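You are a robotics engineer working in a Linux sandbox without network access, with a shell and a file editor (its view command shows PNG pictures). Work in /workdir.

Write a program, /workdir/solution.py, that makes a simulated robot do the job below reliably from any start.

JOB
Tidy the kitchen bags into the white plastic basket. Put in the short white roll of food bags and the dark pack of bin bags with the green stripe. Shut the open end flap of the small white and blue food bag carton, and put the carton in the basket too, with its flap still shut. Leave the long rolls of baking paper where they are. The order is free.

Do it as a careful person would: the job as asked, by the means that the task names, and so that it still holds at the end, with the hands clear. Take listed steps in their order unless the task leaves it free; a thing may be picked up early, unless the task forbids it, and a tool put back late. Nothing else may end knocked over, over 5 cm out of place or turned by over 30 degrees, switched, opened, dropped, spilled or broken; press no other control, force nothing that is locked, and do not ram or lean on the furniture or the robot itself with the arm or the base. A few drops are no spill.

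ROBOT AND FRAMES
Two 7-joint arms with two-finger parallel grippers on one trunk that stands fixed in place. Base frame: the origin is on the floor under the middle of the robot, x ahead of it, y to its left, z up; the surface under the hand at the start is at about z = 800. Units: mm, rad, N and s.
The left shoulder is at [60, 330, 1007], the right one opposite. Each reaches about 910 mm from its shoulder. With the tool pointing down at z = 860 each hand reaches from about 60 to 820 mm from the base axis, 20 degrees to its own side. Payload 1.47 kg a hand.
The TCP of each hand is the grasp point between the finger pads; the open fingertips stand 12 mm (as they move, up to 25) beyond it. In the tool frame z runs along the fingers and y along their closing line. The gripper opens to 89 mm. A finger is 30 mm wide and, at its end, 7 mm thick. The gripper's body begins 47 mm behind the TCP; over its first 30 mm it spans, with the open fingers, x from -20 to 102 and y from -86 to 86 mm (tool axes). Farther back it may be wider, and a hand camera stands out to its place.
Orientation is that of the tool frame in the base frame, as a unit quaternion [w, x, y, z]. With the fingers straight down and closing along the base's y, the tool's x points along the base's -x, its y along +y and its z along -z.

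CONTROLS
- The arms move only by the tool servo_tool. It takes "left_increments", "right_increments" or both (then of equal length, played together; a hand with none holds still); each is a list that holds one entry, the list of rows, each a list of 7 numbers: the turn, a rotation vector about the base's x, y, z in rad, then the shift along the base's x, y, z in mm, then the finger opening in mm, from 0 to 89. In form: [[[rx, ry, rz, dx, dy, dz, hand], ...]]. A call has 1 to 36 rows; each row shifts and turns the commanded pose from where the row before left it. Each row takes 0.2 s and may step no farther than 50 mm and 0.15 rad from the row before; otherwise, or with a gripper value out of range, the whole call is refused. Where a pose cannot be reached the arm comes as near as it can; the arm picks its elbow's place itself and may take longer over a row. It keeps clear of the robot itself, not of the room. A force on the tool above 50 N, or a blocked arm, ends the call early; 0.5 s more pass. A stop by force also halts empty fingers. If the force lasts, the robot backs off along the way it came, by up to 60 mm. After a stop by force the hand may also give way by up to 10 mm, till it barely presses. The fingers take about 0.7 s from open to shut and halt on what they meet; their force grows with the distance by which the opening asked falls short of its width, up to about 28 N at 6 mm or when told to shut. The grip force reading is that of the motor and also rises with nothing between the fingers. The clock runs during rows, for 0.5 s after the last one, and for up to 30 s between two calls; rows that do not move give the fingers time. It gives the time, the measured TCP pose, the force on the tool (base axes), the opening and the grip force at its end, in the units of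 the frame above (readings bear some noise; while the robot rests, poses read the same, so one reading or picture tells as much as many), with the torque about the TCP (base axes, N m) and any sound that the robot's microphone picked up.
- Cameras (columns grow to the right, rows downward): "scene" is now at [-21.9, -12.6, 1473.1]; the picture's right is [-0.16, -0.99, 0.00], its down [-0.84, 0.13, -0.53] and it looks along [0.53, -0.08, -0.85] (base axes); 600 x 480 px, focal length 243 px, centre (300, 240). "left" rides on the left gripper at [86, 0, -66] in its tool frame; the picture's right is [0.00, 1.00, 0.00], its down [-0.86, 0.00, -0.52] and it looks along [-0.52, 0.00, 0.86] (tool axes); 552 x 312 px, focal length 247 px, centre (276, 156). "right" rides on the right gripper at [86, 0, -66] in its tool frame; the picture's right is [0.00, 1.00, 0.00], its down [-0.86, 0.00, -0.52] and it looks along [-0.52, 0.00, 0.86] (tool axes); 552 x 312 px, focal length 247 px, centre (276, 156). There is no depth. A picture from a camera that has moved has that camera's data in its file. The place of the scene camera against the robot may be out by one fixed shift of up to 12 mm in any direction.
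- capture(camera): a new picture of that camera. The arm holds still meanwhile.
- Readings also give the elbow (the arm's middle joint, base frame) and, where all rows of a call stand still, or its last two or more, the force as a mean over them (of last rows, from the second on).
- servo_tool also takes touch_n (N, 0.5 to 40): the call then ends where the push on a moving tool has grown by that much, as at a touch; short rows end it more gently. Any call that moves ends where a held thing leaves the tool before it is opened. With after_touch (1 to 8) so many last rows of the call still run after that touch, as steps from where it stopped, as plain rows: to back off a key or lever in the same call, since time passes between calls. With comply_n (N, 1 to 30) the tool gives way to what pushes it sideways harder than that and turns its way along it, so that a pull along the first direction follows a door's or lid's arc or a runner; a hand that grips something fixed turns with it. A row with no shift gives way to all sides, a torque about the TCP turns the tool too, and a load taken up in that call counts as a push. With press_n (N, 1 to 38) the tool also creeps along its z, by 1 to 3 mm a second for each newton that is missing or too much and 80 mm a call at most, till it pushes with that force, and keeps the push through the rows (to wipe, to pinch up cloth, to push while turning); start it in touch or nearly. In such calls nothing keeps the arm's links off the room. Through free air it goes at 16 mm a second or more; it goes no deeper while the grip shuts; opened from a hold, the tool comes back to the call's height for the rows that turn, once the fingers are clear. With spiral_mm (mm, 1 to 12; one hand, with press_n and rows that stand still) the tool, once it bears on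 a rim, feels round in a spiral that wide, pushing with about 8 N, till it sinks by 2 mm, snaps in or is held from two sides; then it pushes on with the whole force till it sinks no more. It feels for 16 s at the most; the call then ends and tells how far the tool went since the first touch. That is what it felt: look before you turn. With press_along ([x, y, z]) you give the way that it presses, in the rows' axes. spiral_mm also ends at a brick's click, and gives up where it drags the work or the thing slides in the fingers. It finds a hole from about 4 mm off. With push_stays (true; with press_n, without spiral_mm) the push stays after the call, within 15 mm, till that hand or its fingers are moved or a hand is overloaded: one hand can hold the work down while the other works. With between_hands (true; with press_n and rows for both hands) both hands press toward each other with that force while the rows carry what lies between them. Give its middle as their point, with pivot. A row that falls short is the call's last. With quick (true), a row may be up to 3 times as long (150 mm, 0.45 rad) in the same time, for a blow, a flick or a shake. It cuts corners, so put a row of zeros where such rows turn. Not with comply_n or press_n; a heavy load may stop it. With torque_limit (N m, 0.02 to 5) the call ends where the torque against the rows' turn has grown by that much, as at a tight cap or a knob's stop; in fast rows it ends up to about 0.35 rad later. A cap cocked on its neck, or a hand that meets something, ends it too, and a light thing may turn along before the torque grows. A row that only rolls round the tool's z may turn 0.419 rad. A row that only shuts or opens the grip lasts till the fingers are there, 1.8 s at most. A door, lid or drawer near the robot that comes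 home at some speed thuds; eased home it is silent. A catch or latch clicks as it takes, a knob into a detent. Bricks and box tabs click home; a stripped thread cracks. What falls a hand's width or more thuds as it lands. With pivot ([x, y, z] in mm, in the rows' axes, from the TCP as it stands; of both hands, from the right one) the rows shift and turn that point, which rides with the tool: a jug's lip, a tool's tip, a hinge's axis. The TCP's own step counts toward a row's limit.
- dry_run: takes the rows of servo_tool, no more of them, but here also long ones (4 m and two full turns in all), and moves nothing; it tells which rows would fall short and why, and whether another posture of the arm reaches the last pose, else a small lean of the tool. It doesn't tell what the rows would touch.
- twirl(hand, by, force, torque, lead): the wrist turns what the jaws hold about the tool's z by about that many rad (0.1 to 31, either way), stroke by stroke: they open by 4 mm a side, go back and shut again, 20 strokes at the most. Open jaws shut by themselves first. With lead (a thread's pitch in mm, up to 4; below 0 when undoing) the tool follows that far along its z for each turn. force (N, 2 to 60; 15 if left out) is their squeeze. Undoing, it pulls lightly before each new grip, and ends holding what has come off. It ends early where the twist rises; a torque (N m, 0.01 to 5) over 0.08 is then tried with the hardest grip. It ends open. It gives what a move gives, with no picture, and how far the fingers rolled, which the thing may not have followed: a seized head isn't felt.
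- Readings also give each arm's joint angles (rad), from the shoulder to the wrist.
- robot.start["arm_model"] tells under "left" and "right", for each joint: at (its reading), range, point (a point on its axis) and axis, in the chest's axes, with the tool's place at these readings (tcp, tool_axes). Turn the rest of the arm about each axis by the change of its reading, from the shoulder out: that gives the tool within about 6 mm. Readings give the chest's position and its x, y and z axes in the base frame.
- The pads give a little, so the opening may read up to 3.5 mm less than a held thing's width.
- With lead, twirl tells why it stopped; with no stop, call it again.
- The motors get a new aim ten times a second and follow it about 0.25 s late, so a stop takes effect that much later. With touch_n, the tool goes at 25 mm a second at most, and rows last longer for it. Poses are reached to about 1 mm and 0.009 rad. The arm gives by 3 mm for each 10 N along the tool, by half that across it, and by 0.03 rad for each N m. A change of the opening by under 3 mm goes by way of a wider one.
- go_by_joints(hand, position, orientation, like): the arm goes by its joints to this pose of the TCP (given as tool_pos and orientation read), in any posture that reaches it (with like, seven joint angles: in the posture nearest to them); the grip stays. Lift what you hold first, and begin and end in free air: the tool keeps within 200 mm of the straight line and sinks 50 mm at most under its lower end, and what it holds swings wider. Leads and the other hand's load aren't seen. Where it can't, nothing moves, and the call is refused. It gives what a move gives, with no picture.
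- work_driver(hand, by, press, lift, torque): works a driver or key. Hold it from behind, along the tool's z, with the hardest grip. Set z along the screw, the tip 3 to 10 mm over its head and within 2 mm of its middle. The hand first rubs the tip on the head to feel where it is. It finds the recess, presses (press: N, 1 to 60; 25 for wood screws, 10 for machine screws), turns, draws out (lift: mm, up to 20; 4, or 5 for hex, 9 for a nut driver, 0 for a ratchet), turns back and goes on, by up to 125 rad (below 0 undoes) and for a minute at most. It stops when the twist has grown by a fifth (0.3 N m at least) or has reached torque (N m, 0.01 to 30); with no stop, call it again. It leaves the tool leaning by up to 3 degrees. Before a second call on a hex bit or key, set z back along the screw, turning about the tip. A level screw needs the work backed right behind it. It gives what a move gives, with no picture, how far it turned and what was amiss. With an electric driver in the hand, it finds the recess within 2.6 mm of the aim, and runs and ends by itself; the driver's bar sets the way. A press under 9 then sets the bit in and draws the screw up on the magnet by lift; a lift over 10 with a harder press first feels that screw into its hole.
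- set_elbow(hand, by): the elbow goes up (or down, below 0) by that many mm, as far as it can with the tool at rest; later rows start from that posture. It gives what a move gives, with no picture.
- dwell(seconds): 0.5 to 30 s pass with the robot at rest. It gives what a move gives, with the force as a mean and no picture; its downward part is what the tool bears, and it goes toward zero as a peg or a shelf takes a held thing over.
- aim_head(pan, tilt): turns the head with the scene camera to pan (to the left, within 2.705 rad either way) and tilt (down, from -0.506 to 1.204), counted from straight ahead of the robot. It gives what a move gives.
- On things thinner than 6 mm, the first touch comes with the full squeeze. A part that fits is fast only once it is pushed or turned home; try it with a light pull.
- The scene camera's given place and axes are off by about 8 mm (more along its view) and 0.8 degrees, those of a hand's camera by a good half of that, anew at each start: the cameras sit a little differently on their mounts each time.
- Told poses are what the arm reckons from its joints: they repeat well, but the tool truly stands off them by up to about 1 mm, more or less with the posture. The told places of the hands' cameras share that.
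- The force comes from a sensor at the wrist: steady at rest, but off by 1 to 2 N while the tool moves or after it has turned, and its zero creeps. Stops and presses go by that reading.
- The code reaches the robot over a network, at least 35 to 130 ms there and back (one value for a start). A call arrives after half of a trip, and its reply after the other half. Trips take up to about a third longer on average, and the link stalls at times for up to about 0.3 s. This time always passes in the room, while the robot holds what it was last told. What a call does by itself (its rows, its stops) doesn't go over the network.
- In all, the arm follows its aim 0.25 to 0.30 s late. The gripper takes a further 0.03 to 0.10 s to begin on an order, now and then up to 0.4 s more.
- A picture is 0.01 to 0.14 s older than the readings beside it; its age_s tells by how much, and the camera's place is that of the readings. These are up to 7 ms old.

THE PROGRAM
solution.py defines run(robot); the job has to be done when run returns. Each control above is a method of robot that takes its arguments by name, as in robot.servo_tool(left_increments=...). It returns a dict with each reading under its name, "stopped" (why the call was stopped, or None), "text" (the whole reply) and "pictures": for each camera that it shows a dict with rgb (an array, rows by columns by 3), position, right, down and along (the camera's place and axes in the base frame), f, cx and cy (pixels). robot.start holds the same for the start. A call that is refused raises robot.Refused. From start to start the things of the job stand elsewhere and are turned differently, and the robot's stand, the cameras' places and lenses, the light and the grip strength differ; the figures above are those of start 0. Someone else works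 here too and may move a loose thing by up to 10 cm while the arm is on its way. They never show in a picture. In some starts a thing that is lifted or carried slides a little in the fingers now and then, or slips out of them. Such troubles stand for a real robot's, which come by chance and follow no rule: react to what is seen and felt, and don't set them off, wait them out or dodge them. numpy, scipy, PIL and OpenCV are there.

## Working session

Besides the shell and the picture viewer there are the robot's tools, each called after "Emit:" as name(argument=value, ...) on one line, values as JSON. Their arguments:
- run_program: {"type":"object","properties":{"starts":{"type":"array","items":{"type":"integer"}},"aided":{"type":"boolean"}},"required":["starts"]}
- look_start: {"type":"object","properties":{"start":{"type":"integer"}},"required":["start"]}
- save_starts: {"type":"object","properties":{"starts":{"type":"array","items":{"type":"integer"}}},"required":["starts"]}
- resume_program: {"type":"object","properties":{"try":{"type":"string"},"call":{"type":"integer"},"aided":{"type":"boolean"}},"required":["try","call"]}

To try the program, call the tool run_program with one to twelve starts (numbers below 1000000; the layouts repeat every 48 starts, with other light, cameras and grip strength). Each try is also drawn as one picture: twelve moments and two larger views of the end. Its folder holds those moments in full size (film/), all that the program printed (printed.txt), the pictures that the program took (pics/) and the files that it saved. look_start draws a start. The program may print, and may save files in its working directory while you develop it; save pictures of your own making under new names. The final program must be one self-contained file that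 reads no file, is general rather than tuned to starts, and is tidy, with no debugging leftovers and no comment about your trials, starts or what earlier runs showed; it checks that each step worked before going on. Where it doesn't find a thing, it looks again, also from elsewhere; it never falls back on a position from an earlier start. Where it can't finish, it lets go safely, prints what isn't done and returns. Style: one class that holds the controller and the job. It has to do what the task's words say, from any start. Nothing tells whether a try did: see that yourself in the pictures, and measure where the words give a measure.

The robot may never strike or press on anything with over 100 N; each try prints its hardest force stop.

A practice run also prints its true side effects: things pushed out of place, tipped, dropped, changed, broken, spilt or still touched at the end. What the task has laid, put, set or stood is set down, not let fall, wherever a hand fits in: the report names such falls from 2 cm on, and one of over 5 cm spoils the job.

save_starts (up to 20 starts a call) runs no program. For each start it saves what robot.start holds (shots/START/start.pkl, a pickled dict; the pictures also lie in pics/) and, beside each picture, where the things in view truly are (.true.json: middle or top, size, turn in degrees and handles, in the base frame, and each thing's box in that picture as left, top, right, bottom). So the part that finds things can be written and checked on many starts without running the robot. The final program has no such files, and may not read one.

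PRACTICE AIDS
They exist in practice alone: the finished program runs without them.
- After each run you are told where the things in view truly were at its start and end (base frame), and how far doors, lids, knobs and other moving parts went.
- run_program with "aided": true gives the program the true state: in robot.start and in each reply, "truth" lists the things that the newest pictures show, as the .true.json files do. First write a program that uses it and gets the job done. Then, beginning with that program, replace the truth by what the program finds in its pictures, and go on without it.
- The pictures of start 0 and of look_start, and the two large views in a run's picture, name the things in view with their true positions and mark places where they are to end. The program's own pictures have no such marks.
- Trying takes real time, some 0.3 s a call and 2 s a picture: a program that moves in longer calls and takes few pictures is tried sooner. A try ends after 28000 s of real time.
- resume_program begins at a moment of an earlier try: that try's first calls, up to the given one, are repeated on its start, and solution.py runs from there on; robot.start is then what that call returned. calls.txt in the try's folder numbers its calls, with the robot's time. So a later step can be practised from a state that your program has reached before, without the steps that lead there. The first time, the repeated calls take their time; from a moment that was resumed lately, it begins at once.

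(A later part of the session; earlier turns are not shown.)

```bash
cd /workdir/dev; python3 sum.py 044; grep -h NOTE ../runs/044_*/log.txt | cut -c1-260 | head -50
```

```text
044_start82 |R NB@13[-86,-22] sdx1.6 arr0.82 |P sdl2.2 arr1.31 |C h-1,-15,8 <click@72> sdl0.6 arr0.94 [ 88  167]cpu 20
044_start83 |R c:roll@14(0.73 e-3,-2,0) sdx11.7 arr0.90 |P sdl3.1 arr1.16 |C h <click@67> sdl0.7 arr0.94 [ 82  166]cpu 19
044_start84 |R sdx0.2 arr0.90 |P sdl2.6 arr1.11 |C draw STOP@55 h <click@80> sdl-1.0 arr0.91 [ 95  192]cpu 20
044_start85 |R c:basket@7(0.99 e9,5,-1) sdx0.3 c:basket@26(0.99 e9,4,-1) arr0.84 |P sdl1.9 c:basket@47(0.99 e9,5,-1) arr1.24 |C c:carton@53(0.97 e-9,-3,-0 [0,0,1]99) > h sdl-0.6 |C h <click@88> sdl0.0 c:basket@101(0.99 e8,5,-1) arr0.64 [102  211]cpu 25
044_start86 |R 
   !18 the food bag roll slipped from the fingers
   |R arrNO sdx8.9 arr0.76 |P sdl3.9 arr1.25 |C h <click@84> sdl1.0 arr0.57 [ 99  185]cpu 21
044_start87 |R f:carton@6(0.96 e35,1,-1 [0,0,1]65) sdx1.1 arr0.86 |P sdl1.4 arr1.19 |C c:carton@53(0.76 e-3,-4,-0 [0,0,1]99) h <click@70> sdl-1.0 arr1.03 [ 86  170]cpu 21
044_start88 |R sdx0.2 arr0.87 |P sdx0.7 arr1.21 |C > h sdl1.1 |C h <click@87> sdx-0.1 arr0.79 [102  194]cpu 21
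044_start89 |R sdx0.4 arr0.69 |P sdl2.9 arr1.24 |C f:carton@79(0.76 e36,-28,1 [0,0,1]65) c:carton@84(0.77 e0,3,-0 [0,0,1]99) h <click@101> sdl-1.4 arr1.10 [118  238]cpu 30
044_start90 |R sdx0.8 arr0.92 |P sdl2.6 arr0.81 |C h <click@73> sdl0.5 arr0.92 [ 92  167]cpu 20
044_start91 |R 
   !18 the food bag roll slipped from the fingers
   |R arrNO sdx0.5 arr0.71 |P sdl4.1 arr0.81 |C c:carton@82(0.8 e-1,6,-1 [0,0,1]48) > h2,-3,2 sdx2.7 |C h <click@120> sdl0.1 arr0.86 [133  246]cpu 36
044_start92 |R sdx0.8 arr0.83 |P NB@32[-19,66] c:pack@35(1.0 e10,-6,-1) c:pack@37(1.0 e12,-1,-1) sdl10.4 arr1.22 |C draw STOP@62 
   !79 the carton slipped from the fingers
   |C arrNO f:carton@88(0.97 e2,-5,-1 [0,0,1]65) c:carton@92(0.97 e-8,1,-0 [0,0,1]48) 
   !101 the carton slipped from the fingers
   |C arrNO c:carton@114(0.91 e-2,8,-0 [0,0,1]30) h <click@128> sdl-0.5 arr0.80 [143  265]cpu 32
044_start93 |R c:roll@11(0.99 e10,3,0) NB@13[-41,-4] c:roll@16(1.0 e10,4,1) c:roll@18(1.0 e9,3,0) 
   !25 the food bag roll slipped from the fingers
   |R arrNO c:roll@36(0.99 e10,3,0) sdx5.8 arr0.81 |P c:pack@55(1.0 e-2,12,0) 
   !62 the bin bag pack slipped from the fingers
   |P arrNO c:pack@74(1.0 e-1,13,-0) sdl2.6 arr0.56 |C c:carton@93(0.9 e-11,1,0 [0,0,1]99) h-1,0,6 <click@108> sdl0.5 arr1.34 [124  220]cpu 26
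```

```bash
cd /workdir/src; wc -l *; awk 'length>125 {print FILENAME": "FNR": "length}' *.py; cat ../dev/build.sh
```

```text
  100 a_head.py
  171 b_kin.py
  407 c_see.py
  376 d_plan.py
  498 e_job.py
 1552 total
c_see.py: 310: 126
c_see.py: 353: 126
c_see.py: 386: 129
d_plan.py: 64: 134
d_plan.py: 279: 129
e_job.py: 406: 132
e_job.py: 409: 130
#!/bin/bash
# build.sh [dev]  -> solution.py
cd /workdir; cat src/a_head.py src/b_kin.py src/c_see.py src/d_plan.py src/e_job.py > dev/final.py
if [ "$1" = dev ]; then cat dev/final.py dev/wrap.py > solution.py; else cp dev/final.py solution.py; fi
```

```bash
cd /workdir; cat dev/wrap.py | head -90; ls runs/044_start82; grep -c . runs/044_start82/log.txt; cat runs/044_start82/printed.txt | head
```

```text
# ======================================================================= DEV ONLY
import pickle, time, traceback, copy
TRUE = {'food bag roll': ROLL, 'roll of bin bags': PACK, 'food bag carton': CARTON, 'white basket': BASKET,
        'unwrapped baking paper roll': PAPER}


def fmt(t):
    return f"{t.name.split()[-1]} ({t.pose[0,3]:.0f},{t.pose[1,3]:.0f}) y{np.degrees(heading(t.pose[:,0])):.0f} sc {t.score:.2f} seen {getattr(t,'seen',-1):.2f} z{t.zoom:.2f}" + (f" h{None if t.hinge is None else t.hinge.astype(int).tolist()}{t.flap}{' SIDE' * bool(t.size[1]<t.size[2])}" if t.name == CARTON else '')


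class Dev(Tidier):
    def __init__(self, robot):
        self.ncall = 0
        self.saved = []
        self.truth = {}
        self.depth = 0
        super().__init__(robot)
        self.note_truth(robot.start)

    def note_truth(self, reply):
        for t in reply.get('truth') or []:
            self.truth[TRUE.get(t['name'], t['name'])] = t

    def log(self, *a):
        with open('log.txt', 'a') as f:
            print(f"[{self.ncall:3d} {self.state.get('clock', 0):4.0f}]", ' ' * self.depth, *a, file=f)

    def attempt(self, step, *a):
        try:
            step(*a)
        except (RuntimeError, self.robot.Refused) as e:
            self.log('SETBACK', str(e)[:150])
            print('Setback', self.ncall, str(e)[:80])
            return False
        return True

    def call(self, control, **kw):
        self.ncall += 1
        try:
            reply = super().call(control, **kw)
        except self.robot.Refused as e:
            self.log('REFUSED', control, e)
            raise
        finally:
            s = self.state
            hands = [h for h in HANDS if kw.get('hand') == h or h + '_increments' in kw]
            with open('calls.log', 'a') as f:
                f.write(f"{self.ncall} {s.get('clock')} {control} {kw.get('camera', '')} { {k: v for k, v in kw.items() if k in ('touch_n', 'press_n')} or ''} " + ' '.join(
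                    f"{h} pos {s[h + '_tool_pos']} w {s[h + '_grip_width']} gf {s[h + '_gripper_force']} F {s[h + '_contact_force']} T {s[h + '_wrist_torque']} q {np.round(s[h + '_joint angles'], 2).tolist()}" for h in hands)
                    + f" {s.get('stopped') or ''} {s.get('heard') or ''}\n")
                s.pop('heard', None)
        if reply.get('stopped') and not (self.held and 'as was asked' in reply['stopped']):
            self.log('stopped', control, reply['stopped'][:90].replace('the force on the tool changed by as much as was asked', 'TOUCH'), [np.round(self.state[h + '_contact_force'], 1).tolist() for h in HANDS])
        for line in reply.get('text', '').splitlines():
            if line.strip() and line.split(':')[0] not in reply and not line.startswith('stopped') and 'allow a turn' not in line and control != 'capture':
                self.log('NOTE', control, line[:150])
        if reply.get('heard'):
            self.log('heard', reply['heard'])
        if control == 'capture':
            self.note_truth(reply)
            self.saved.append(dict(n=self.ncall, camera=kw['camera'], picture=reply['pictures'][kw['camera']], truth=reply.get('truth'),
                                   state={k: v for k, v in self.state.items() if k not in ('pictures', 'truth')},
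                                   held=self.held and copy.deepcopy(Record(**{k: v for k, v in vars(self.held).items() if k != 'view'})), things=copy.deepcopy(self.things), contents=copy.deepcopy(self.contents)))
        return reply

    def err(self, t):
        q = self.truth.get(t.name)
        if not q:
            return ''
        c = np.array(q.get('centre') or q.get('top'))
        period = 360 if t.hinge is not None else 180
        return f" | err {np.round(t.pose[:2,3]-c[:2]).tolist()} dyaw {wrap(np.degrees(heading(t.pose[:,0]))-q['yaw'], period):.1f}"

    def search(self, name):
        old = set(self.things)
        super().search(name)
        for t in self.things.values():
            if t.name not in old:
                self.log('  found', fmt(t), self.err(t))

    def lies_below(self, hand, thing):
        r = super().lies_below(hand, thing)
        if not r:
            self.log('  NOT BELOW', self.err(thing))
        return r

    def check_hold(self):
        r = super().check_hold()
calls.log
calls.txt
film
film.png
log.txt
pics
printed.txt
solution.py
views.pkl
41
```

```bash
cd /workdir/src; cat a_head.py b_kin.py
```

```text
"""Tidy the kitchen bags into the basket and shut the carton's flap on the way.

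Things are found by fitting their known outlines to the pictures.  Grips, places in the basket and
arm postures are picked from candidates that are checked against a model of the hand and the arms.
Units are mm, rad and N; a pose is a 4 x 4 matrix in the base frame.
"""
from itertools import product
from types import SimpleNamespace as Record

import cv2
import numpy as np
from scipy.ndimage import distance_transform_edt, map_coordinates
from scipy.spatial.distance import cdist
from scipy.spatial.transform import Rotation

X, Y, Z = np.eye(3)
HANDS = ("left", "right")
SIDE = {"left": 1, "right": -1}
OTHER = {"left": "right", "right": "left"}

COUNTER = 800.0
ROLL, PACK, CARTON, BASKET, PAPER = "food bag roll", "bin bag pack", "carton", "basket", "baking paper"
SIZE = {ROLL: (158, 40, 40), PACK: (188, 52, 52), CARTON: (184, 64, 53),
        BASKET: (385, 275, 115), PAPER: (360, 51, 51)}
ITEMS = (ROLL, PACK, CARTON)
ROUND = (ROLL, PACK, PAPER)
FLAP_OPEN = 99                                               # degrees, as the flap rests untouched
BASKET_FLOOR = COUNTER + 4
BASKET_RIM = COUNTER + SIZE[BASKET][2]
CARRY_HEIGHT = BASKET_RIM + 35                               # of the lowest point of the hand and its load
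BASKET_INSIDE = np.array([[150.0, 98.0], [174.0, 119.0]])    # half sizes at the floor and at the rim


def unit(v):
    return np.asarray(v, float) / np.linalg.norm(v)


def wrap(angle, period=2 * np.pi):
    return (angle + period / 2) % period - period / 2


def shift(x=0.0, y=0.0, z=0.0):
    pose = np.eye(4)
    pose[:3, 3] = x, y, z
    return pose


def turn(axis, angle):
    x, y, z = axis
    k = np.array([[0, -z, y], [z, 0, -x], [-y, x, 0]])
    pose = np.eye(4)
    pose[:3, :3] += np.sin(angle) * k + (1 - np.cos(angle)) * (k @ k)
    return pose


def frame(point, z_axis, x_hint):
    """The pose at a point with the given z axis and its x axis nearest to the hint."""
    z = unit(z_axis)
    x = unit(x_hint - z * (z @ x_hint))
    pose = shift(*point)
    pose[:3, :3] = np.column_stack([x, np.cross(z, x), z])
    return pose


def apply(pose, points):
    """Points carried by a pose, or by each of a stack of poses."""
    return points @ np.swapaxes(pose[..., :3, :3], -1, -2) + pose[..., None, :3, 3]


def gap(a, b):
    """The rotation vector and the shift that take pose a to pose b."""
    return Rotation.from_matrix(b[:3, :3] @ a[:3, :3].T).as_rotvec(), b[:3, 3] - a[:3, 3]


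def heading(v):
    return np.arctan2(v[1], v[0])


def level(angle):
    return np.array([np.cos(angle), np.sin(angle), 0.0])


def grid(*ranges):
    return np.array(list(product(*ranges)), float)


def shortfall(room, wanted, scale):
    """A cost that grows where there is less room than wanted."""
    return (np.maximum(wanted - room, 0) / scale) ** 2


def corners(size):
    return grid((-0.5, 0.5), (-0.5, 0.5), (-0.5, 0.5)) * size


# Where a thing may lie in the basket, across it or along it, in the frame of its floor.
SLOTS = np.array([shift(x) @ turn(Z, np.pi / 2) for x in range(-120, 121, 8)]
                 + [shift(x, y) for x in range(-42, 43, 21) for y in range(-72, 73, 6)])
FLOOR_MAP = (156, 104)      # half sizes of the maps of the basket's floor, whose cells are 2 mm wide


class Tidier:
    """The controller and the job."""

    def __init__(self, robot):
        self.robot = robot
        self.state = dict(robot.start)
        self.models = {hand: self.read_arm_model(hand) for hand in HANDS}
        self.opening = {hand: 89.0 for hand in HANDS}
        self.lens = {hand: self.read_lens(hand) for hand in HANDS}
        self.open_hand = self.hand_points(89)
        self.parked = {hand: self.arm_points(hand, self.inverse(hand, self.perch(hand))) for hand in HANDS}
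        self.held = None                # the thing in a hand, with its pose in the tool frame
        self.flap = "open"              # "pushed" after a stroke, "shut" once heard to click or seen so
        self.things = {}                # what lies on the counter, by name
        self.first_poses = {}           # how each thing lay when it was first seen
        self.basket_sure = False        # whether the basket is known to stand where it was last seen
        self.slips = 0                  # how often the thing now being tidied has left the fingers
        self.misses = []                # where a closer look did not find a thing
        self.failed_grips = []
        self.brought_nearer = set()
        self.basket_view = None         # the tool pose for looking into the basket, in the basket's frame
        self.contents = {}              # the things in the basket, each as laid on its floor if it was
        self.floor_looks = []           # the basket's floor when empty and after each thing came in
        self.floor_room = None          # over that floor, the distance from its contents

    # ---------------------------------------------------------------- the robot's shape

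    def read_arm_model(self, hand):
        model = self.robot.start["arm_model"][hand]
        chest = shift(*self.state["chest position"])
        chest[:3, :3] = np.array(self.state["chest axes"]).T
        tool = shift(*model["tcp"])
        tool[:3, :3] = Rotation.from_matrix(np.array(model["tool_axes"]).T).as_matrix()
        return Record(at=np.array(model["at"]), limits=np.array(model["range"]), tool=chest @ tool,
                      points=apply(chest, np.array(model["point"])),
                      axes=np.array([chest[:3, :3] @ unit(axis) for axis in model["axis"]]))

    def read_lens(self, hand):
        """The pose of a hand's camera in its tool frame."""
        picture = self.robot.start["pictures"][hand]
        return np.linalg.inv(self.tool(hand)) @ frame(picture["position"], picture["along"], picture["right"])

    def tool(self, hand):
        w, x, y, z = self.state[hand + "_orientation"]
        pose = shift(*self.state[hand + "_tool_pos"])
        pose[:3, :3] = Rotation.from_quat([x, y, z, w]).as_matrix()
        return pose

    def joints(self, hand):
        return np.array(self.state[hand + "_joint angles"], float)

    def width(self, hand):
        return self.state[hand + "_grip_width"]

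    def squeeze(self, hand):
        return self.state[hand + "_gripper_force"]

    def shoulder(self, hand):
        return self.models[hand].points[0]

    def forward(self, hand, joints):
        """The tool's pose at these joint angles, with a point on each joint's axis and the axes."""
        model = self.models[hand]
        pose, points, axes = np.eye(4), [], []
        for point, axis, angle in zip(model.points, model.axes, joints - model.at):
            points.append(pose[:3, :3] @ point + pose[:3, 3])
            axes.append(pose[:3, :3] @ axis)
            step = turn(axis, angle)
            step[:3, 3] = point - step[:3, :3] @ point
            pose = pose @ step
        return pose @ model.tool, np.array(points), np.array(axes)

    def arm_chain(self, hand, joints):
        """A line through the arm's links, from the foot of its column to the flange."""
        tool, points, axes = self.forward(hand, joints)
        upper, fore = unit(points[2] - points[1]), unit(points[4] - points[3])
        out_upper, out_fore = axes[1] * SIDE[hand], axes[3] * SIDE[hand]
        back = [tool[:3, 3] - tool[:3, 2] * length for length in (262, 190)]
        return np.vstack([points[0] - Z * 230, points[0] - Z * 90, points[1] - out_upper * 40, points[1] + out_upper * 55,
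                          points[1] + upper * 150, points[3] - out_fore * 15, points[3] + out_fore * 85,
                          points[3] + out_fore * 85 + fore * 150, points[3] + fore * 200, points[4], *back])

    @staticmethod
    def finger_tip(opening):
        """How far the fingertips stand beyond the TCP."""
        return np.interp(opening, (0, 40, 50, 72, 89), (26, 26, 25, 20, 13))

    def hand_parts(self, opening):
        """Corner points of the hand's convex parts in the tool frame: fingers, links, body, camera."""
        tip, pad = self.finger_tip(opening), opening / 2
        knuckle = [np.interp(opening, (0, 50, 72, 89), values) for values in ((51, 74, 82, 87), (-37, -50, -59, -67))]
        parts = []
        for side in (-1, 1):
            finger = [(pad, tip), (pad + 7, tip), (pad + 13, tip - 9), (pad + 14, tip - 42), (pad, tip - 42)]
            link = [(pad + 14, tip - 42), (pad, tip - 42), knuckle, (50, -85)]
            for half, profile in ((15, finger), (11, link)):
                parts.append(np.array([(x, side * y, z) for x in (-half, half) for y, z in profile], float))
        parts.append(np.vstack([grid((-23, 23), (-52, 52), (-47,)), grid((-37, 37), (-45, 45), (-160,))]))
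        parts.append(grid((-56, -30), (-18, 18), (-120, -80)))
        return parts

    def hand_points(self, opening):
        """Points over the whole hand with its camera and the wrist, in the tool frame."""
        camera = np.vstack([grid((72, 110), (-14, 14), (-98, -62)), [[55, 0, -108]]])
        wrist = np.array([[*level(k * np.pi / 4)[:2] * 48, z] for k in range(8) for z in (-170, -230)])
        parts = self.hand_parts(opening)
        middles = [(part[:, None] + part[None]).reshape(-1, 3) / 2 for part in parts[4:]]
        sides = [(part + np.roll(part, 1, 0))[1:] / 2 for part in parts[:4]]
        return np.unique(np.vstack(parts + middles + sides + [camera, wrist]), axis=0)

    def inverse(self, hand, pose, seed=None):
        """Joint angles for a pose with the elbow straight up and room to spare in each joint, or None."""
        model = self.models[hand]
        if self.stretch(hand, pose) > 660:
            return None
        if seed is None:
            joints = np.array([0, 0.2, 0, 1.6, 0, 1.4, 0])
            joints[0] = heading(pose[:3, 3] - 200 * pose[:3, 2] - self.shoulder(hand)) * model.axes[0, 2]
            tool, _, axes = self.forward(hand, joints)
            twist = tool[:3, :3].T @ pose[:3, :3]
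            joints[6] = np.arctan2(twist[1, 0] - twist[0, 1], twist[0, 0] + twist[1, 1]) * np.sign(axes[6] @ tool[:3, 2])
        else:
            joints = np.array(seed, float)
        free = [0, 1, 3, 4, 5, 6]
        for _ in range(25):
            tool, points, axes = self.forward(hand, joints)
            twist, offset = gap(tool, pose)
            error = np.append(offset / 300, twist)
            if np.linalg.norm(error) < 1e-3:
                joints[6] = wrap(joints[6]) if seed is None else joints[6]
                inside = (joints > model.limits[:, 0] + 0.12) & (joints < model.limits[:, 1] - 0.12)
                return joints if inside.all() and joints[3] > 0.72 and joints[5] > 0.1 and abs(joints[4]) < 2.2 else None
            slopes = np.vstack([np.cross(axes, tool[:3, 3] - points).T / 300, axes.T])[:, free]
            step = slopes.T @ np.linalg.solve(slopes @ slopes.T + 1e-4 * np.eye(6), error)
            joints[free] += step * min(1.0, 0.5 / np.abs(step).max())
        return None

    def stretch(self, hand, poses):
        """About how far the wrist is from the shoulder at a pose or a stack of poses; 640 is the end."""
        axis = poses[..., :3, 2]
        wrist = poses[..., :3, 3] - 247 * axis - self.shoulder(hand)
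        forearm = wrist / np.linalg.norm(wrist, axis=-1, keepdims=True) - 0.2 * Z
        sideways = forearm - axis * np.sum(forearm * axis, -1, keepdims=True)
        return np.linalg.norm(wrist - 76 * sideways / (np.linalg.norm(sideways, axis=-1, keepdims=True) + 1e-6), axis=-1)

    def strain(self, hand, poses):
        """A cost for poses near the outer or the inner end of the arm's reach."""
        stretch = self.stretch(hand, poses)
        return shortfall(642 - stretch, 35, 25) + shortfall(stretch - 110, 70, 50) + 1e3 * (stretch > 640)

    def last_posture(self, hand, poses):
        """The joint angles after going through these poses, clear of the other arm when parked; or None."""
        joints = None
        for pose in poses:
            joints = self.inverse(hand, pose, joints)
            if joints is None:
                break
            points = np.vstack([self.arm_points(hand, joints), apply(pose, self.open_hand)])
            if cdist(points, self.parked[OTHER[hand]]).min() < 135:
                return None
        return joints

    def follows(self, hand, poses):
        return self.last_posture(hand, poses) is not None

    def arm_points(self, hand, joints):
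        """Points inside an arm and its hand, each about 60 mm from the surface."""
        chain = np.vstack([self.arm_chain(hand, joints), apply(self.forward(hand, joints)[0], np.array([[25, 0, -70.0]]))])
        return np.vstack([np.linspace(a, b, 3) for a, b in zip(chain, chain[1:])])
```

```bash
cd /workdir/src; cat c_see.py
```

```text
    # ---------------------------------------------------------------- pictures

    @staticmethod
    def project(view, points):
        rays = (points - view.position) @ view.axes
        return view.centre + view.f * rays[..., :2] / np.maximum(rays[..., 2:], 1.0)

    @staticmethod
    def sample(image, pixels):
        """Interpolated values of an image; 0 outside it."""
        return map_coordinates(image, [pixels[..., 1], pixels[..., 0]], order=1)

    def make_view(self, camera, picture):
        """A picture with its camera, the maps that tell things from the counter, and what is hidden."""
        view = Record(camera=camera, position=np.array(picture["position"], float), f=picture["f"],
                      centre=np.array([picture["cx"], picture["cy"]]) - 0.5,
                      axes=np.column_stack([picture[k] for k in ("right", "down", "along")]))
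        rgb = cv2.GaussianBlur(np.asarray(picture["rgb"], np.float32), (0, 0), 0.6)
        view.clear = self.clear_pixels(view, rgb.shape[:2])
        red, green, blue = cv2.split(rgb)
        values = blue[view.clear > 0] if view.clear.any() else blue
        dark = max(np.median(values[values <= np.percentile(values, 95) / 3 + values.min()]), 8.0)
        view.grey = blue
        view.shade = np.log(cv2.GaussianBlur(green, (0, 0), 2.0) + 25)
        view.light = 1 - np.exp(-blue / (3.5 * dark))
        view.blue = (blue - red) / (blue + red + dark)
        greenness = (green - np.maximum(red, blue)) / (green + dark)
        yellowness = (np.minimum(red, 1.2 * green) - blue) / (red + 2 * dark) - np.abs(red - green) / (red + dark)
        view.colour = np.maximum(np.clip((greenness - 0.08) / 0.1, 0, 1), np.clip((yellowness - 0.2) / 0.1, 0, 1))
        return view

    def clear_pixels(self, view, shape):
        """1 where the picture shows the room, 0 where the robot or a held thing is in the way."""
        clear = np.ones(shape, np.uint8)
        solids = []
        for hand in HANDS:
            solids += [apply(self.tool(hand), part) for part in self.hand_parts(self.width(hand))]
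            if self.held and self.held.hand == hand:
                solids.append(apply(self.tool(hand) @ self.held.offset, corners(self.held.thing.size + 6)))
            ball = np.vstack([np.eye(3), -np.eye(3), corners(1.15)]) * 66
            chain = self.arm_chain(hand, self.joints(hand))
            solids += [np.vstack([a + ball, b + ball]) for a, b in zip(chain, chain[1:])]
        for solid in solids:
            pairs = (solid[:, None] + (solid[None] - solid[:, None]) * np.linspace(0, 0.5, 4)[:, None, None, None])
            points = pairs.reshape(-1, 3)
            points = points[(points - view.position) @ view.axes[:, 2] > 12]
            if len(points) > 2:
                cv2.fillConvexPoly(clear, cv2.convexHull(self.project(view, points).astype(np.int32)), 0)
        clear = cv2.erode(clear, np.ones((7, 7), np.uint8), borderValue=0)
        return clear.astype(np.float32)

    # ---------------------------------------------------------------- finding things in a picture

    @staticmethod
    def make_thing(name, x, y, yaw, on_side=False, hinge=None, flap=FLAP_OPEN):
        """A thing lying flat, x along it; hinge points from a carton's axis to its open flap's fold at +x."""
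        size = np.array(SIZE[name], float)[[0, 2, 1] if on_side else [0, 1, 2]]
        return Record(name=name, size=size, hinge=hinge, flap=flap, top_only=False, zoom=1.0, score=0.0,
                      pose=shift(x, y, COUNTER + size[2] / 2) @ turn(Z, yaw))

    @staticmethod
    def flap_points(thing, along, across):
        """Points on a carton's open flap, by shares of its length and width, in the carton's frame."""
        hinge = thing.hinge
        fold = np.cross(hinge, X)
        length = np.abs(hinge) @ thing.size
        out = X * np.sin(np.radians(thing.flap)) - hinge * np.cos(np.radians(thing.flap))
        shares = grid(along, across)
        return (X * thing.size[0] + hinge * length) / 2 + shares[:, :1] * length * out + shares[:, 1:] * fold * thing.size

    def convex_parts(self, thing):
        """Corner points of the convex parts whose outline is seen, in the thing's frame."""
        half = thing.size / 2
        angles = np.arange(16) * np.pi / 8 + np.pi / 16
        ring = np.column_stack([np.cos(angles), np.sin(angles)])
        if thing.name == BASKET:
            rim, neck, foot = (np.column_stack([np.sign(ring) * (half[:2] - 30 - inset) + 30 * ring, np.full(16, z)])
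                               for inset, z in ((0, half[2] - 2), (14, half[2] - 2), (35, -half[2])))
            return [rim, np.vstack([neck, foot])]
        if thing.name in ROUND:
            return [np.vstack([np.column_stack([np.full(16, end), ring * half[1]]) for end in (-half[0], half[0])])]
        flap = [] if thing.hinge is None else [self.flap_points(thing, (0, 1), (-0.5, 0.5))]
        return [corners(thing.size)[1::2] if thing.top_only else corners(thing.size)] + flap

    def outline(self, view, thing):
        """Points along a thing's outline in a view: their places, pixels and outward normals."""
        solids = [apply(thing.pose, part * [thing.zoom, thing.zoom, 1]) for part in self.convex_parts(thing)]
        shadows = [self.project(view, solid).astype(np.float32) for solid in solids]
        hulls = [cv2.convexHull(shadow, returnPoints=False)[:, 0] for shadow in shadows]
        spacing = cv2.arcLength(shadows[0][hulls[0]], True) / 90
        found = []
        for k, hull in enumerate(hulls):
            loop = np.append(hull, hull[0])
            sides = np.diff(shadows[k][loop], axis=0)
            run = np.append(0, np.cumsum(np.linalg.norm(sides, axis=1) + 1e-6))
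            steps = np.arange(spacing / 2, run[-1], spacing)
            side = np.searchsorted(run, steps) - 1
            share = ((steps - run[side]) / np.diff(run)[side])[:, None]
            points = solids[k][loop[side]] * (1 - share) + solids[k][loop[side + 1]] * share
            normals = sides[side][:, ::-1] * [1, -1] / np.diff(run)[side, None]
            pixels = self.project(view, points)
            keep = np.ones(len(points), bool)
            if len(hulls) > 1 and (k or thing.name != BASKET):
                other = shadows[1 - k][hulls[1 - k]]
                keep = np.array([cv2.pointPolygonTest(other, tuple(p), False) < 0 for p in pixels + normals], bool)
            found.append((points[keep], pixels[keep], normals[keep]))
        return [np.vstack(column) for column in zip(*found)]

    def edges(self, view, pixels, normals, reach):
        """The best light-to-dark step within reach of each outline pixel: offset, height, whether in sight."""
        offsets = np.arange(-np.ceil(reach) - 1.5, np.ceil(reach) + 1.6, 0.5)
        line = pixels[:, None] + normals[:, None] * offsets[:, None]
        light, clear = self.sample(view.light, line), self.sample(view.clear, line)
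        steps = (light[:, :-6] - light[:, 6:]) * (np.minimum(clear[:, :-6], clear[:, 6:]) > 0.9)
        offsets = offsets[3:-3]
        best = np.argmax(steps * (1 - 0.4 * (offsets / offsets[-1]) ** 2), axis=1)
        return offsets[best], steps[np.arange(len(best)), best], clear[:, clear.shape[1] // 2] > 0.9

    def fit_outline(self, view, thing, reaches=(26, 18, 12, 8, 5, 3)):
        """Slide and turn a light thing on the counter till its outline lies on the picture's edges; score it.

        The zoom takes up the few percent by which the camera's place and lens are not known.
        """
        firm = 0.12 if thing.name == BASKET else 0.25
        distance = np.linalg.norm(thing.pose[:3, 3] - view.position)
        scale, doubt = view.f / distance, 1.5 + 700 / distance
        for reach in reaches:
            reach = max(reach * scale, 2.0)
            points, pixels, normals = self.outline(view, thing)
            offsets, steps, _ = self.edges(view, pixels, normals, reach)
            arms = (points - thing.pose[:3, 3]) * [0.01, 0.01, 0]
            motions = (X, Y, np.cross(Z, arms), arms)
            slopes = np.column_stack([np.sum((self.project(view, points + m) - pixels) * normals, 1) for m in motions])
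            move, damping = np.zeros(4), np.append(np.full(3, 0.05 * scale ** 2), (reach / doubt) ** 2)
            pull = damping * [0, 0, 0, 100 * (1 - thing.zoom)]
            for _ in range(4):
                weights = np.clip(steps / firm - 0.3, 0, 1) / (1 + (3 * (offsets - slopes @ move) / reach) ** 2)
                weighted = slopes.T * weights
                move = np.linalg.solve(weighted @ slopes + np.diag(damping), weighted @ offsets + pull)
            thing.pose = shift(move[0], move[1]) @ thing.pose @ turn(Z, move[2] / 100)
            thing.zoom = np.clip(thing.zoom + move[3] / 100, 1 - 0.02 * doubt, 1 + 0.02 * doubt)
        points, pixels, normals = self.outline(view, thing)
        _, steps, seen = self.edges(view, pixels, normals, max(2.0 * scale, 1.0))
        agree = np.clip(steps / firm, 0, 1)
        local = apply(np.linalg.inv(thing.pose), points)[:, :2] / (thing.size[:2] / 2)
        borders = [seen & (sign * local[:, k] > 0.97 - 0.5 * k) for k, sign in product((0, 1), (-1, 1))]
        worst = min((agree[border].mean() for border in borders if border.sum() > 3), default=0.0)
        thing.seen = seen.mean()
        thing.score = agree[seen].sum() / max(seen.sum(), 1) * (0.75 + 0.25 * worst)
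        return thing

    def proposals(self, view, name, region, count):
        """Rough places (x, y, yaw) in a region where a patch of the thing's size stands out."""
        length, width, height = SIZE[name]
        plane = BASKET_RIM if name == BASKET else COUNTER + height / 2
        cell = 3.0
        low, high = region[0] - length, region[1] + length
        xs, ys = np.meshgrid(np.arange(low[0], high[0], cell), np.arange(low[1], high[1], cell), indexing="ij")
        pixels = self.project(view, np.stack([xs, ys, np.full_like(xs, plane)], -1)).astype(np.float32)
        light, colour, clear = (cv2.remap(m, pixels, None, cv2.INTER_LINEAR) for m in (view.light, view.colour, view.clear))
        if name == PACK:
            colour *= clear
            mark = cv2.blur(np.maximum(colour, self.lettering(light, 7)), (5, 5))
            likely = (cv2.blur(colour, (37, 37)) > 0.004) & (mark > 0.1)
        else:
            mark = light
            likely = cv2.blur(light, (9, 9)) > 0.5
        mark = np.where(clear > 0.9, mark, np.nan)
        likely &= (xs >= region[0, 0]) & (xs <= region[1, 0]) & (ys >= region[0, 1]) & (ys <= region[1, 1])
        stride = 4 if name == BASKET else 3
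        centres = np.stack([xs, ys], -1)[::stride, ::stride][likely[::stride, ::stride]]
        slant = (centres - view.position[:2]) / (view.position[2] - plane)
        spread = np.linspace(-0.75, 0.75, 6)
        border = np.vstack([grid(spread, (-1, 1)), grid((-1, 1), spread * (1 if name == BASKET else 0.5))])
        outward = np.where(np.abs(border) == 1, border, 0)
        places, scores = [], []
        for yaw in np.arange(0, np.pi, np.pi / (45 if length > 300 else 24)):
            axes = turn(Z, yaw)[:2, :2]
            lean = np.abs(slant @ axes)
            half = np.array([length + 30 * (name == CARTON), width]) / 2 + lean * height / 2 * (name != BASKET)
            if name in ROUND:
                half[:, 1] = width / 2 * np.hypot(1, lean[:, 1])
            band = outward * [{CARTON: 30, PACK: 25}.get(name, 11), 13 if name == PACK else 11]
            rim = border * half[:, None]
            if name == BASKET:
                rim += outward * np.maximum(-outward * (slant @ axes)[:, None] * 85 - 30, 0)
            cells = [((centres[:, None] + (rim + s * band) @ axes.T - low) / cell).astype(int) for s in (-1, 1)]
            inner, outer = (mark[c[..., 0].clip(0, len(xs) - 1), c[..., 1].clip(0, xs.shape[1] - 1)] for c in cells)
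            scores.append(np.nan_to_num(np.clip((inner - outer) / 0.35, -0.5, 1), nan=0.25).mean(1))
            places.append(np.column_stack([centres, np.full(len(centres), yaw)]))
        places, scores = np.vstack(places), np.concatenate(scores)
        picked = []
        while len(picked) < count and len(scores) and scores.max() > 0.33:
            picked.append(places[np.argmax(scores)])
            scores[np.linalg.norm(places[:, :2] - picked[-1][:2], axis=1) < 70] = 0
        return picked

    @staticmethod
    def lettering(light, size):
        """1 on light strokes that are thinner than size cells."""
        strokes = cv2.morphologyEx(light, cv2.MORPH_TOPHAT, np.ones((size, size), np.uint8))
        return np.clip((strokes - 0.18) / 0.15, 0, 1)

    def top_view(self, view, image, pose, half_length, half_width):
        """An image resampled at 2 mm over the x-y plane of a pose, and the cells' x and y."""
        along, across = np.meshgrid(np.arange(-half_length, half_length + 1, 2.0),
                                    np.arange(-half_width, half_width + 1, 2.0))
        points = apply(pose, np.stack([along, across, np.zeros_like(along)], -1).reshape(-1, 3))
        return self.sample(image, self.project(view, points)).reshape(along.shape), along, across

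    def fit_pack(self, view, x, y, yaw):
        """The dark pack has no sure outline on the dark counter: lay its shape round its print instead."""
        pack = self.make_thing(PACK, x, y, yaw)
        for margin in (20, 14, 10):
            (light, along, across), (colour, _, _), (clear, _, _) = (
                self.top_view(view, image, pack.pose, 150, 90) for image in (view.light, view.colour, view.clear))
            eye = apply(np.linalg.inv(pack.pose), view.position[None])[0]
            half_width = pack.size[1] / 2 * np.hypot(1, eye[1] / eye[2])
            near = (np.abs(across) < half_width + margin) & (np.abs(along) < pack.size[0] / 2 + 1.5 * margin)
            letters = self.lettering(light, 9) * (np.abs(along) < 70 + margin)
            mass = np.maximum(colour, 0.7 * letters) * clear
            cells, weights = np.column_stack([along[near], across[near]]), mass[near]
            best = (-1.0,)
            for angle in np.radians(np.arange(-10, 11, 1.0)):
                u, v = (cells @ turn(Z, angle)[:2, :2]).T
                profile = np.histogram(v, np.arange(-90, 91, 2.0), weights=weights)[0]
                best = max(best, (np.sum(cv2.GaussianBlur(profile, (0, 0), 1.0) ** 2), angle))
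            u, v = (cells @ turn(Z, best[1])[:2, :2]).T
            middles = [self.middle(values, weights, half) for values, half in ((u, 92), (v, half_width))]
            pack.pose = pack.pose @ turn(Z, best[1]) @ shift(*middles)
        inside = (np.abs(across) < half_width + 3) & (np.abs(along) < 85)
        around = ~near & (np.abs(across) < half_width + 30) & (np.abs(along) < 125)
        covered = np.mean((mass * inside).sum(0)[np.abs(along[0]) < 70] > 2)
        tinted = min((colour * clear)[inside].mean() / 0.05, 1.0)
        plain = np.clip(1.6 - 2 * np.percentile(light[inside] * (1 - colour[inside]), 30), 0, 1)
        pack.seen = clear[(np.abs(across) < half_width) & (np.abs(along) < 110)].mean()
        alone = np.clip(1 - 3 * mass[around].mean() - 3 * colour[around].mean(), 0, 1)
        on_counter = np.clip((0.55 - np.median(light[around])) / 0.2, 0.3, 1)
        pack.score = covered * tinted * plain * alone * on_counter
        return pack

    @staticmethod
    def middle(values, weights, half):
        """The middle of the window of a given half size that holds most of the weight."""
        centres = np.arange(-30, 30.1, 1.0)
        inside = np.clip((half + 3 - np.abs(values - centres[:, None])) / 6, 0, 1) @ weights
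        return centres[inside >= 0.985 * inside.max()].mean()

    def centre_on_top(self, view, carton):
        """Slide a carton along its axis till its top covers the white stretch of the picture."""
        top = carton.pose @ shift(z=carton.size[2] / 2)
        (blue, along, _), (light, _, _), (clear, _, _) = (
            self.top_view(view, image, top, 170, 0.42 * carton.size[1]) for image in (view.blue, view.light, view.clear))
        middle = (np.abs(along) < 50) & (clear >= clear.max())
        if middle.any():
            blue = (np.percentile(blue[middle], 30) + 0.06 - blue) / 0.04
            light = (light / max(np.percentile(light[middle], 60), 0.01) - 0.6) / 0.25
            white = np.percentile(np.clip(np.minimum(blue, light), 0, 1), 75, axis=0)
            centres = np.arange(-60, 60.1, 1.0)
            beyond = np.abs(along[0] - centres[:, None]) - carton.zoom * carton.size[0] / 2
            window = np.clip(-beyond / 2, -1, 1) * (0.15 + np.exp(-np.abs(beyond) / 10)) * (beyond < 16)
            carton.pose = carton.pose @ shift(centres[np.argmax(window @ ((white - 0.5) * (clear.mean(0) > 0.7)))])

    def fit_carton(self, view, x, y, yaw, close):
        """Fit the carton's body, then try each way that its flap may stand, and keep the likeliest.

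        Its blue end may look as dark as the counter, so from close by its top alone is tried too.
        """
        kinds = [(False, Z, FLAP_OPEN, 0.0), (False, Z, 65, 0.02)]
        if close:
            kinds += [(False, Z, flap, 0.03) for flap in (30, 48, 82, 130, 160)]
            kinds += [(True, hinge, flap, 0.08) for hinge in (Y, -Y) for flap in (65, FLAP_OPEN)]
            kinds += [(False, -Z, 80, 0.06)] * (self.flap == "pushed")
        if self.flap != "open":
            unlikely = 0.06 if self.flap == "pushed" else -0.12
            kinds += [(False, None, 0, unlikely)] + close * [(True, None, 0, unlikely + 0.04)]
        bodies = {}
        for on_side in {False, close}:
            bodies[on_side] = body = self.make_thing(CARTON, x, y, yaw, on_side)
            body.top_only = close
            for reaches in ((26, 18, 12), (8, 5)):
                self.centre_on_top(view, self.fit_outline(view, body, reaches))
        fits = []
        for (on_side, hinge, flap, unlikely), flip, top_only in product(kinds, (0, np.pi), {False, close}):
            carton = Record(**{**vars(bodies[on_side]), "hinge": hinge, "flap": flap, "top_only": top_only})
            carton.pose = carton.pose @ turn(Z, flip)
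            self.fit_outline(view, carton, (3,) if close else (12, 5))
            top = grid(np.linspace(-0.47, 0.47, 30), np.linspace(-0.4, 0.4, 9), (0.5,)) * carton.size
            pixels = self.project(view, apply(carton.pose, top))
            blue, light, shown = (self.sample(image, pixels) for image in (view.blue, view.light, view.clear))
            shown = shown >= shown.max()
            white = np.median(blue[shown])
            printed = np.clip((np.percentile(blue[shown], 93) - white) / 0.04, 0, 1)
            carton.score *= (0.6 + 0.4 * printed) * np.clip(np.percentile(light[shown], 15) / 0.5, 0, 1)
            inked = (blue > white + 0.05) & shown
            carton.score -= sum(0.3 * max(inked[end * top[:, 0] > 60].mean() - 0.4, 0) for end in (-1, 1))
            if carton.hinge is Z:
                # The flap is blue, and the large print lies on the left as one looks toward the flap.
                on_flap = self.flap_points(carton, (0.2, 0.4, 0.6, 0.8), (-0.3, 0, 0.3))
                pixels = self.project(view, apply(carton.pose, on_flap))
                missing = (self.sample(view.blue, pixels) < white + 0.03) * self.sample(view.clear, pixels)
                carton.score -= 0.15 * missing.mean() * np.clip(np.linalg.norm(pixels[1] - pixels[-2]) / 6, 0.6, 1)
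                unlikely -= 0.06 * np.clip(20 * np.mean(inked * np.sign(top[:, 1])), -1, 1)
            fits.append((carton.score - unlikely, len(fits), carton))
        return max(fits)[2]

    def fit_roll(self, view, name, x, y, yaw):
        roll = self.fit_outline(view, self.make_thing(name, x, y, yaw))
        (light, _, _), (blue, _, _), (clear, _, _) = (
            self.top_view(view, image, roll.pose, roll.size[0] / 2 - 22, 10) for image in (view.light, view.blue, view.clear))
        shown = clear >= clear.max()
        plain = np.clip(1.6 - np.ptp(np.percentile(blue[shown], (5, 95))) / 0.08, 0.3, 1)
        roll.score *= plain * np.clip(np.percentile(light[shown], 10) / 0.6, 0, 1)
        return roll

    def fit_basket(self, view, x, y, yaw, close):
        """The basket's slots and inner edges may catch a fit, so a poor one is begun again from places nearby."""
        fits = []
        for step in ((0, 0), (50, 0), (-50, 0), (95, 0), (-95, 0), (0, 45), (0, -45)):
            basket = self.make_thing(BASKET, x, y, yaw)
            basket.pose = basket.pose @ shift(*step)
            self.fit_outline(view, basket)
            (light, _, _), (clear, _, _) = (
                self.top_view(view, image, basket.pose @ shift(z=55), 180, 125) for image in (view.light, view.clear))
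            white = np.mean(cv2.blur(light, (7, 7))[clear >= clear.max()] > 0.5) + 0.3 * (close or PACK in self.contents)
            basket.score *= np.clip((white - 0.6) / 0.3, 0, 1)
            fits.append(basket)
            if self.merit(basket) > 0.88 or fits[0].score < 0.1:
                break
        return max(fits, key=self.merit)

    def fit(self, view, name, x, y, yaw, close=False):
        if name == BASKET:
            return self.fit_basket(view, x, y, yaw, close)
        if name == PACK:
            return self.fit_pack(view, x, y, yaw)
        if name == CARTON:
            return self.fit_carton(view, x, y, yaw, close)
        return self.fit_roll(view, name, x, y, yaw)

    @staticmethod
    def merit(thing):
        """A fit's score, lessened where much of the thing is out of sight."""
        return thing.score * min(thing.seen + 0.35, 1)

    def detect(self, view, name, near=None, radius=140):
        """All fits of a thing in a view, best first: over the whole work area, or round a point."""
        if near is None:
            region = np.array([[-150.0, -950.0], [1000.0, 950.0]])
        else:
            region = near[:2] + np.array([[-radius], [radius]])
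        close = near is not None and view.camera != "scene"
        fits = [self.fit(view, name, *place, close) for place in self.proposals(view, name, region, 4 if near is None else 2)]
        return sorted(fits, key=self.merit, reverse=True)

    def slippage(self, hold, view):
        """How a held thing has moved since the picture of its grip: its swing and its new pose in the tool frame.

        Its upper side is moved about till it looks in the new picture as it did in the first.
        """
        first, now = (np.tanh((v.shade - cv2.GaussianBlur(v.shade, (0, 0), 8)) / 0.03) for v in (hold.view, view))
        half = hold.thing.size / 2
        points = grid(np.arange(-half[0], half[0] + 9, 4), np.linspace(-1, 1, 25) * (half[1] + 8), half[2:])
        if hold.thing.name in ROUND:
            points[:, 2] = np.sqrt(np.maximum(half[1] ** 2 - points[:, 1] ** 2, (0.4 * half[1]) ** 2))
        pixels = self.project(hold.view, apply(hold.tool @ hold.gripped, points))
        shown = self.sample(hold.view.clear, pixels) > 0.9
        points, before = points[shown], self.sample(first, pixels[shown])
        best = np.zeros((1, 3))
        for steps in (grid(range(-70, 51, 5), range(-12, 13, 4), range(0, 31, 5)), grid(*[range(-3, 4)] * 3)):
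            tries = (best[:, None] + steps).reshape(-1, 3)
            offsets = np.array([shift(x, 0, z) @ turn(Y, np.radians(swing)) @ hold.gripped for swing, x, z in tries])
            pixels = self.project(hold.view, apply(hold.tool @ offsets, points))
            shown = self.sample(hold.view.clear, pixels) > 0.9
            a, b = (shown * (values - np.sum(values * shown, 1, keepdims=True) / (shown.sum(1, keepdims=True) + 1e-6))
                    for values in (before, self.sample(now, pixels)))
            likeness = np.sum(a * b, 1) / (np.linalg.norm(a, axis=1) * np.linalg.norm(b, axis=1) + 1e-6)
            likeness *= np.minimum(shown.mean(1) / 0.6, 1)
            order = np.argsort(np.abs(tries) @ [0.0015, 0.003, 0.0015] - likeness)
            best = tries[order[:4]]
        return np.radians(best[0, 0]), offsets[order[0]]

    def floor_look(self, view):
        """The lightness over the basket's floor, blurred across its slots; coloured print counts as dark."""
        plane = self.floor() @ shift(z=22)
        grey, clear = (self.top_view(view, image, plane, *FLOOR_MAP)[0] for image in (view.grey * (1 - view.colour), view.clear))
        white = np.percentile(grey[clear >= clear.max()], 85) + 1
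        return np.where(cv2.blur(clear, (6, 10)) > 0.9, cv2.blur(np.minimum(grey / white, 1.1), (6, 10)), np.nan)

    @staticmethod
    def difference(look, before):
        """How much lighter the basket's floor has become, apart from a change of the camera's exposure."""
        offsets = np.arange(-0.15, 0.15, 0.01)
        exposure = offsets[np.argmax([np.sum(np.abs(look - before - offset) < 0.025) for offset in offsets])]
        return np.nan_to_num(look - before - exposure)

    def changes(self, look, before):
        """The broad patches where a light thing has covered the dark slots, or a dark thing the light floor."""
        change = self.difference(look, before)
        patches = np.zeros(change.shape, bool)
        for differs, gaps, breadth, shadow in ((change > 0.08, 7, 11, 1), (change < -0.21, 17, 17, 7)):
            differs = np.pad(differs, 16).astype(np.uint8)
            for operation, size in ((cv2.MORPH_CLOSE, gaps), (cv2.MORPH_OPEN, breadth), (cv2.MORPH_ERODE, shadow)):
                differs = cv2.morphologyEx(differs, operation, cv2.getStructuringElement(cv2.MORPH_ELLIPSE, (size, size)))
            patches |= differs[16:-16, 16:-16] > 0
        return patches
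```

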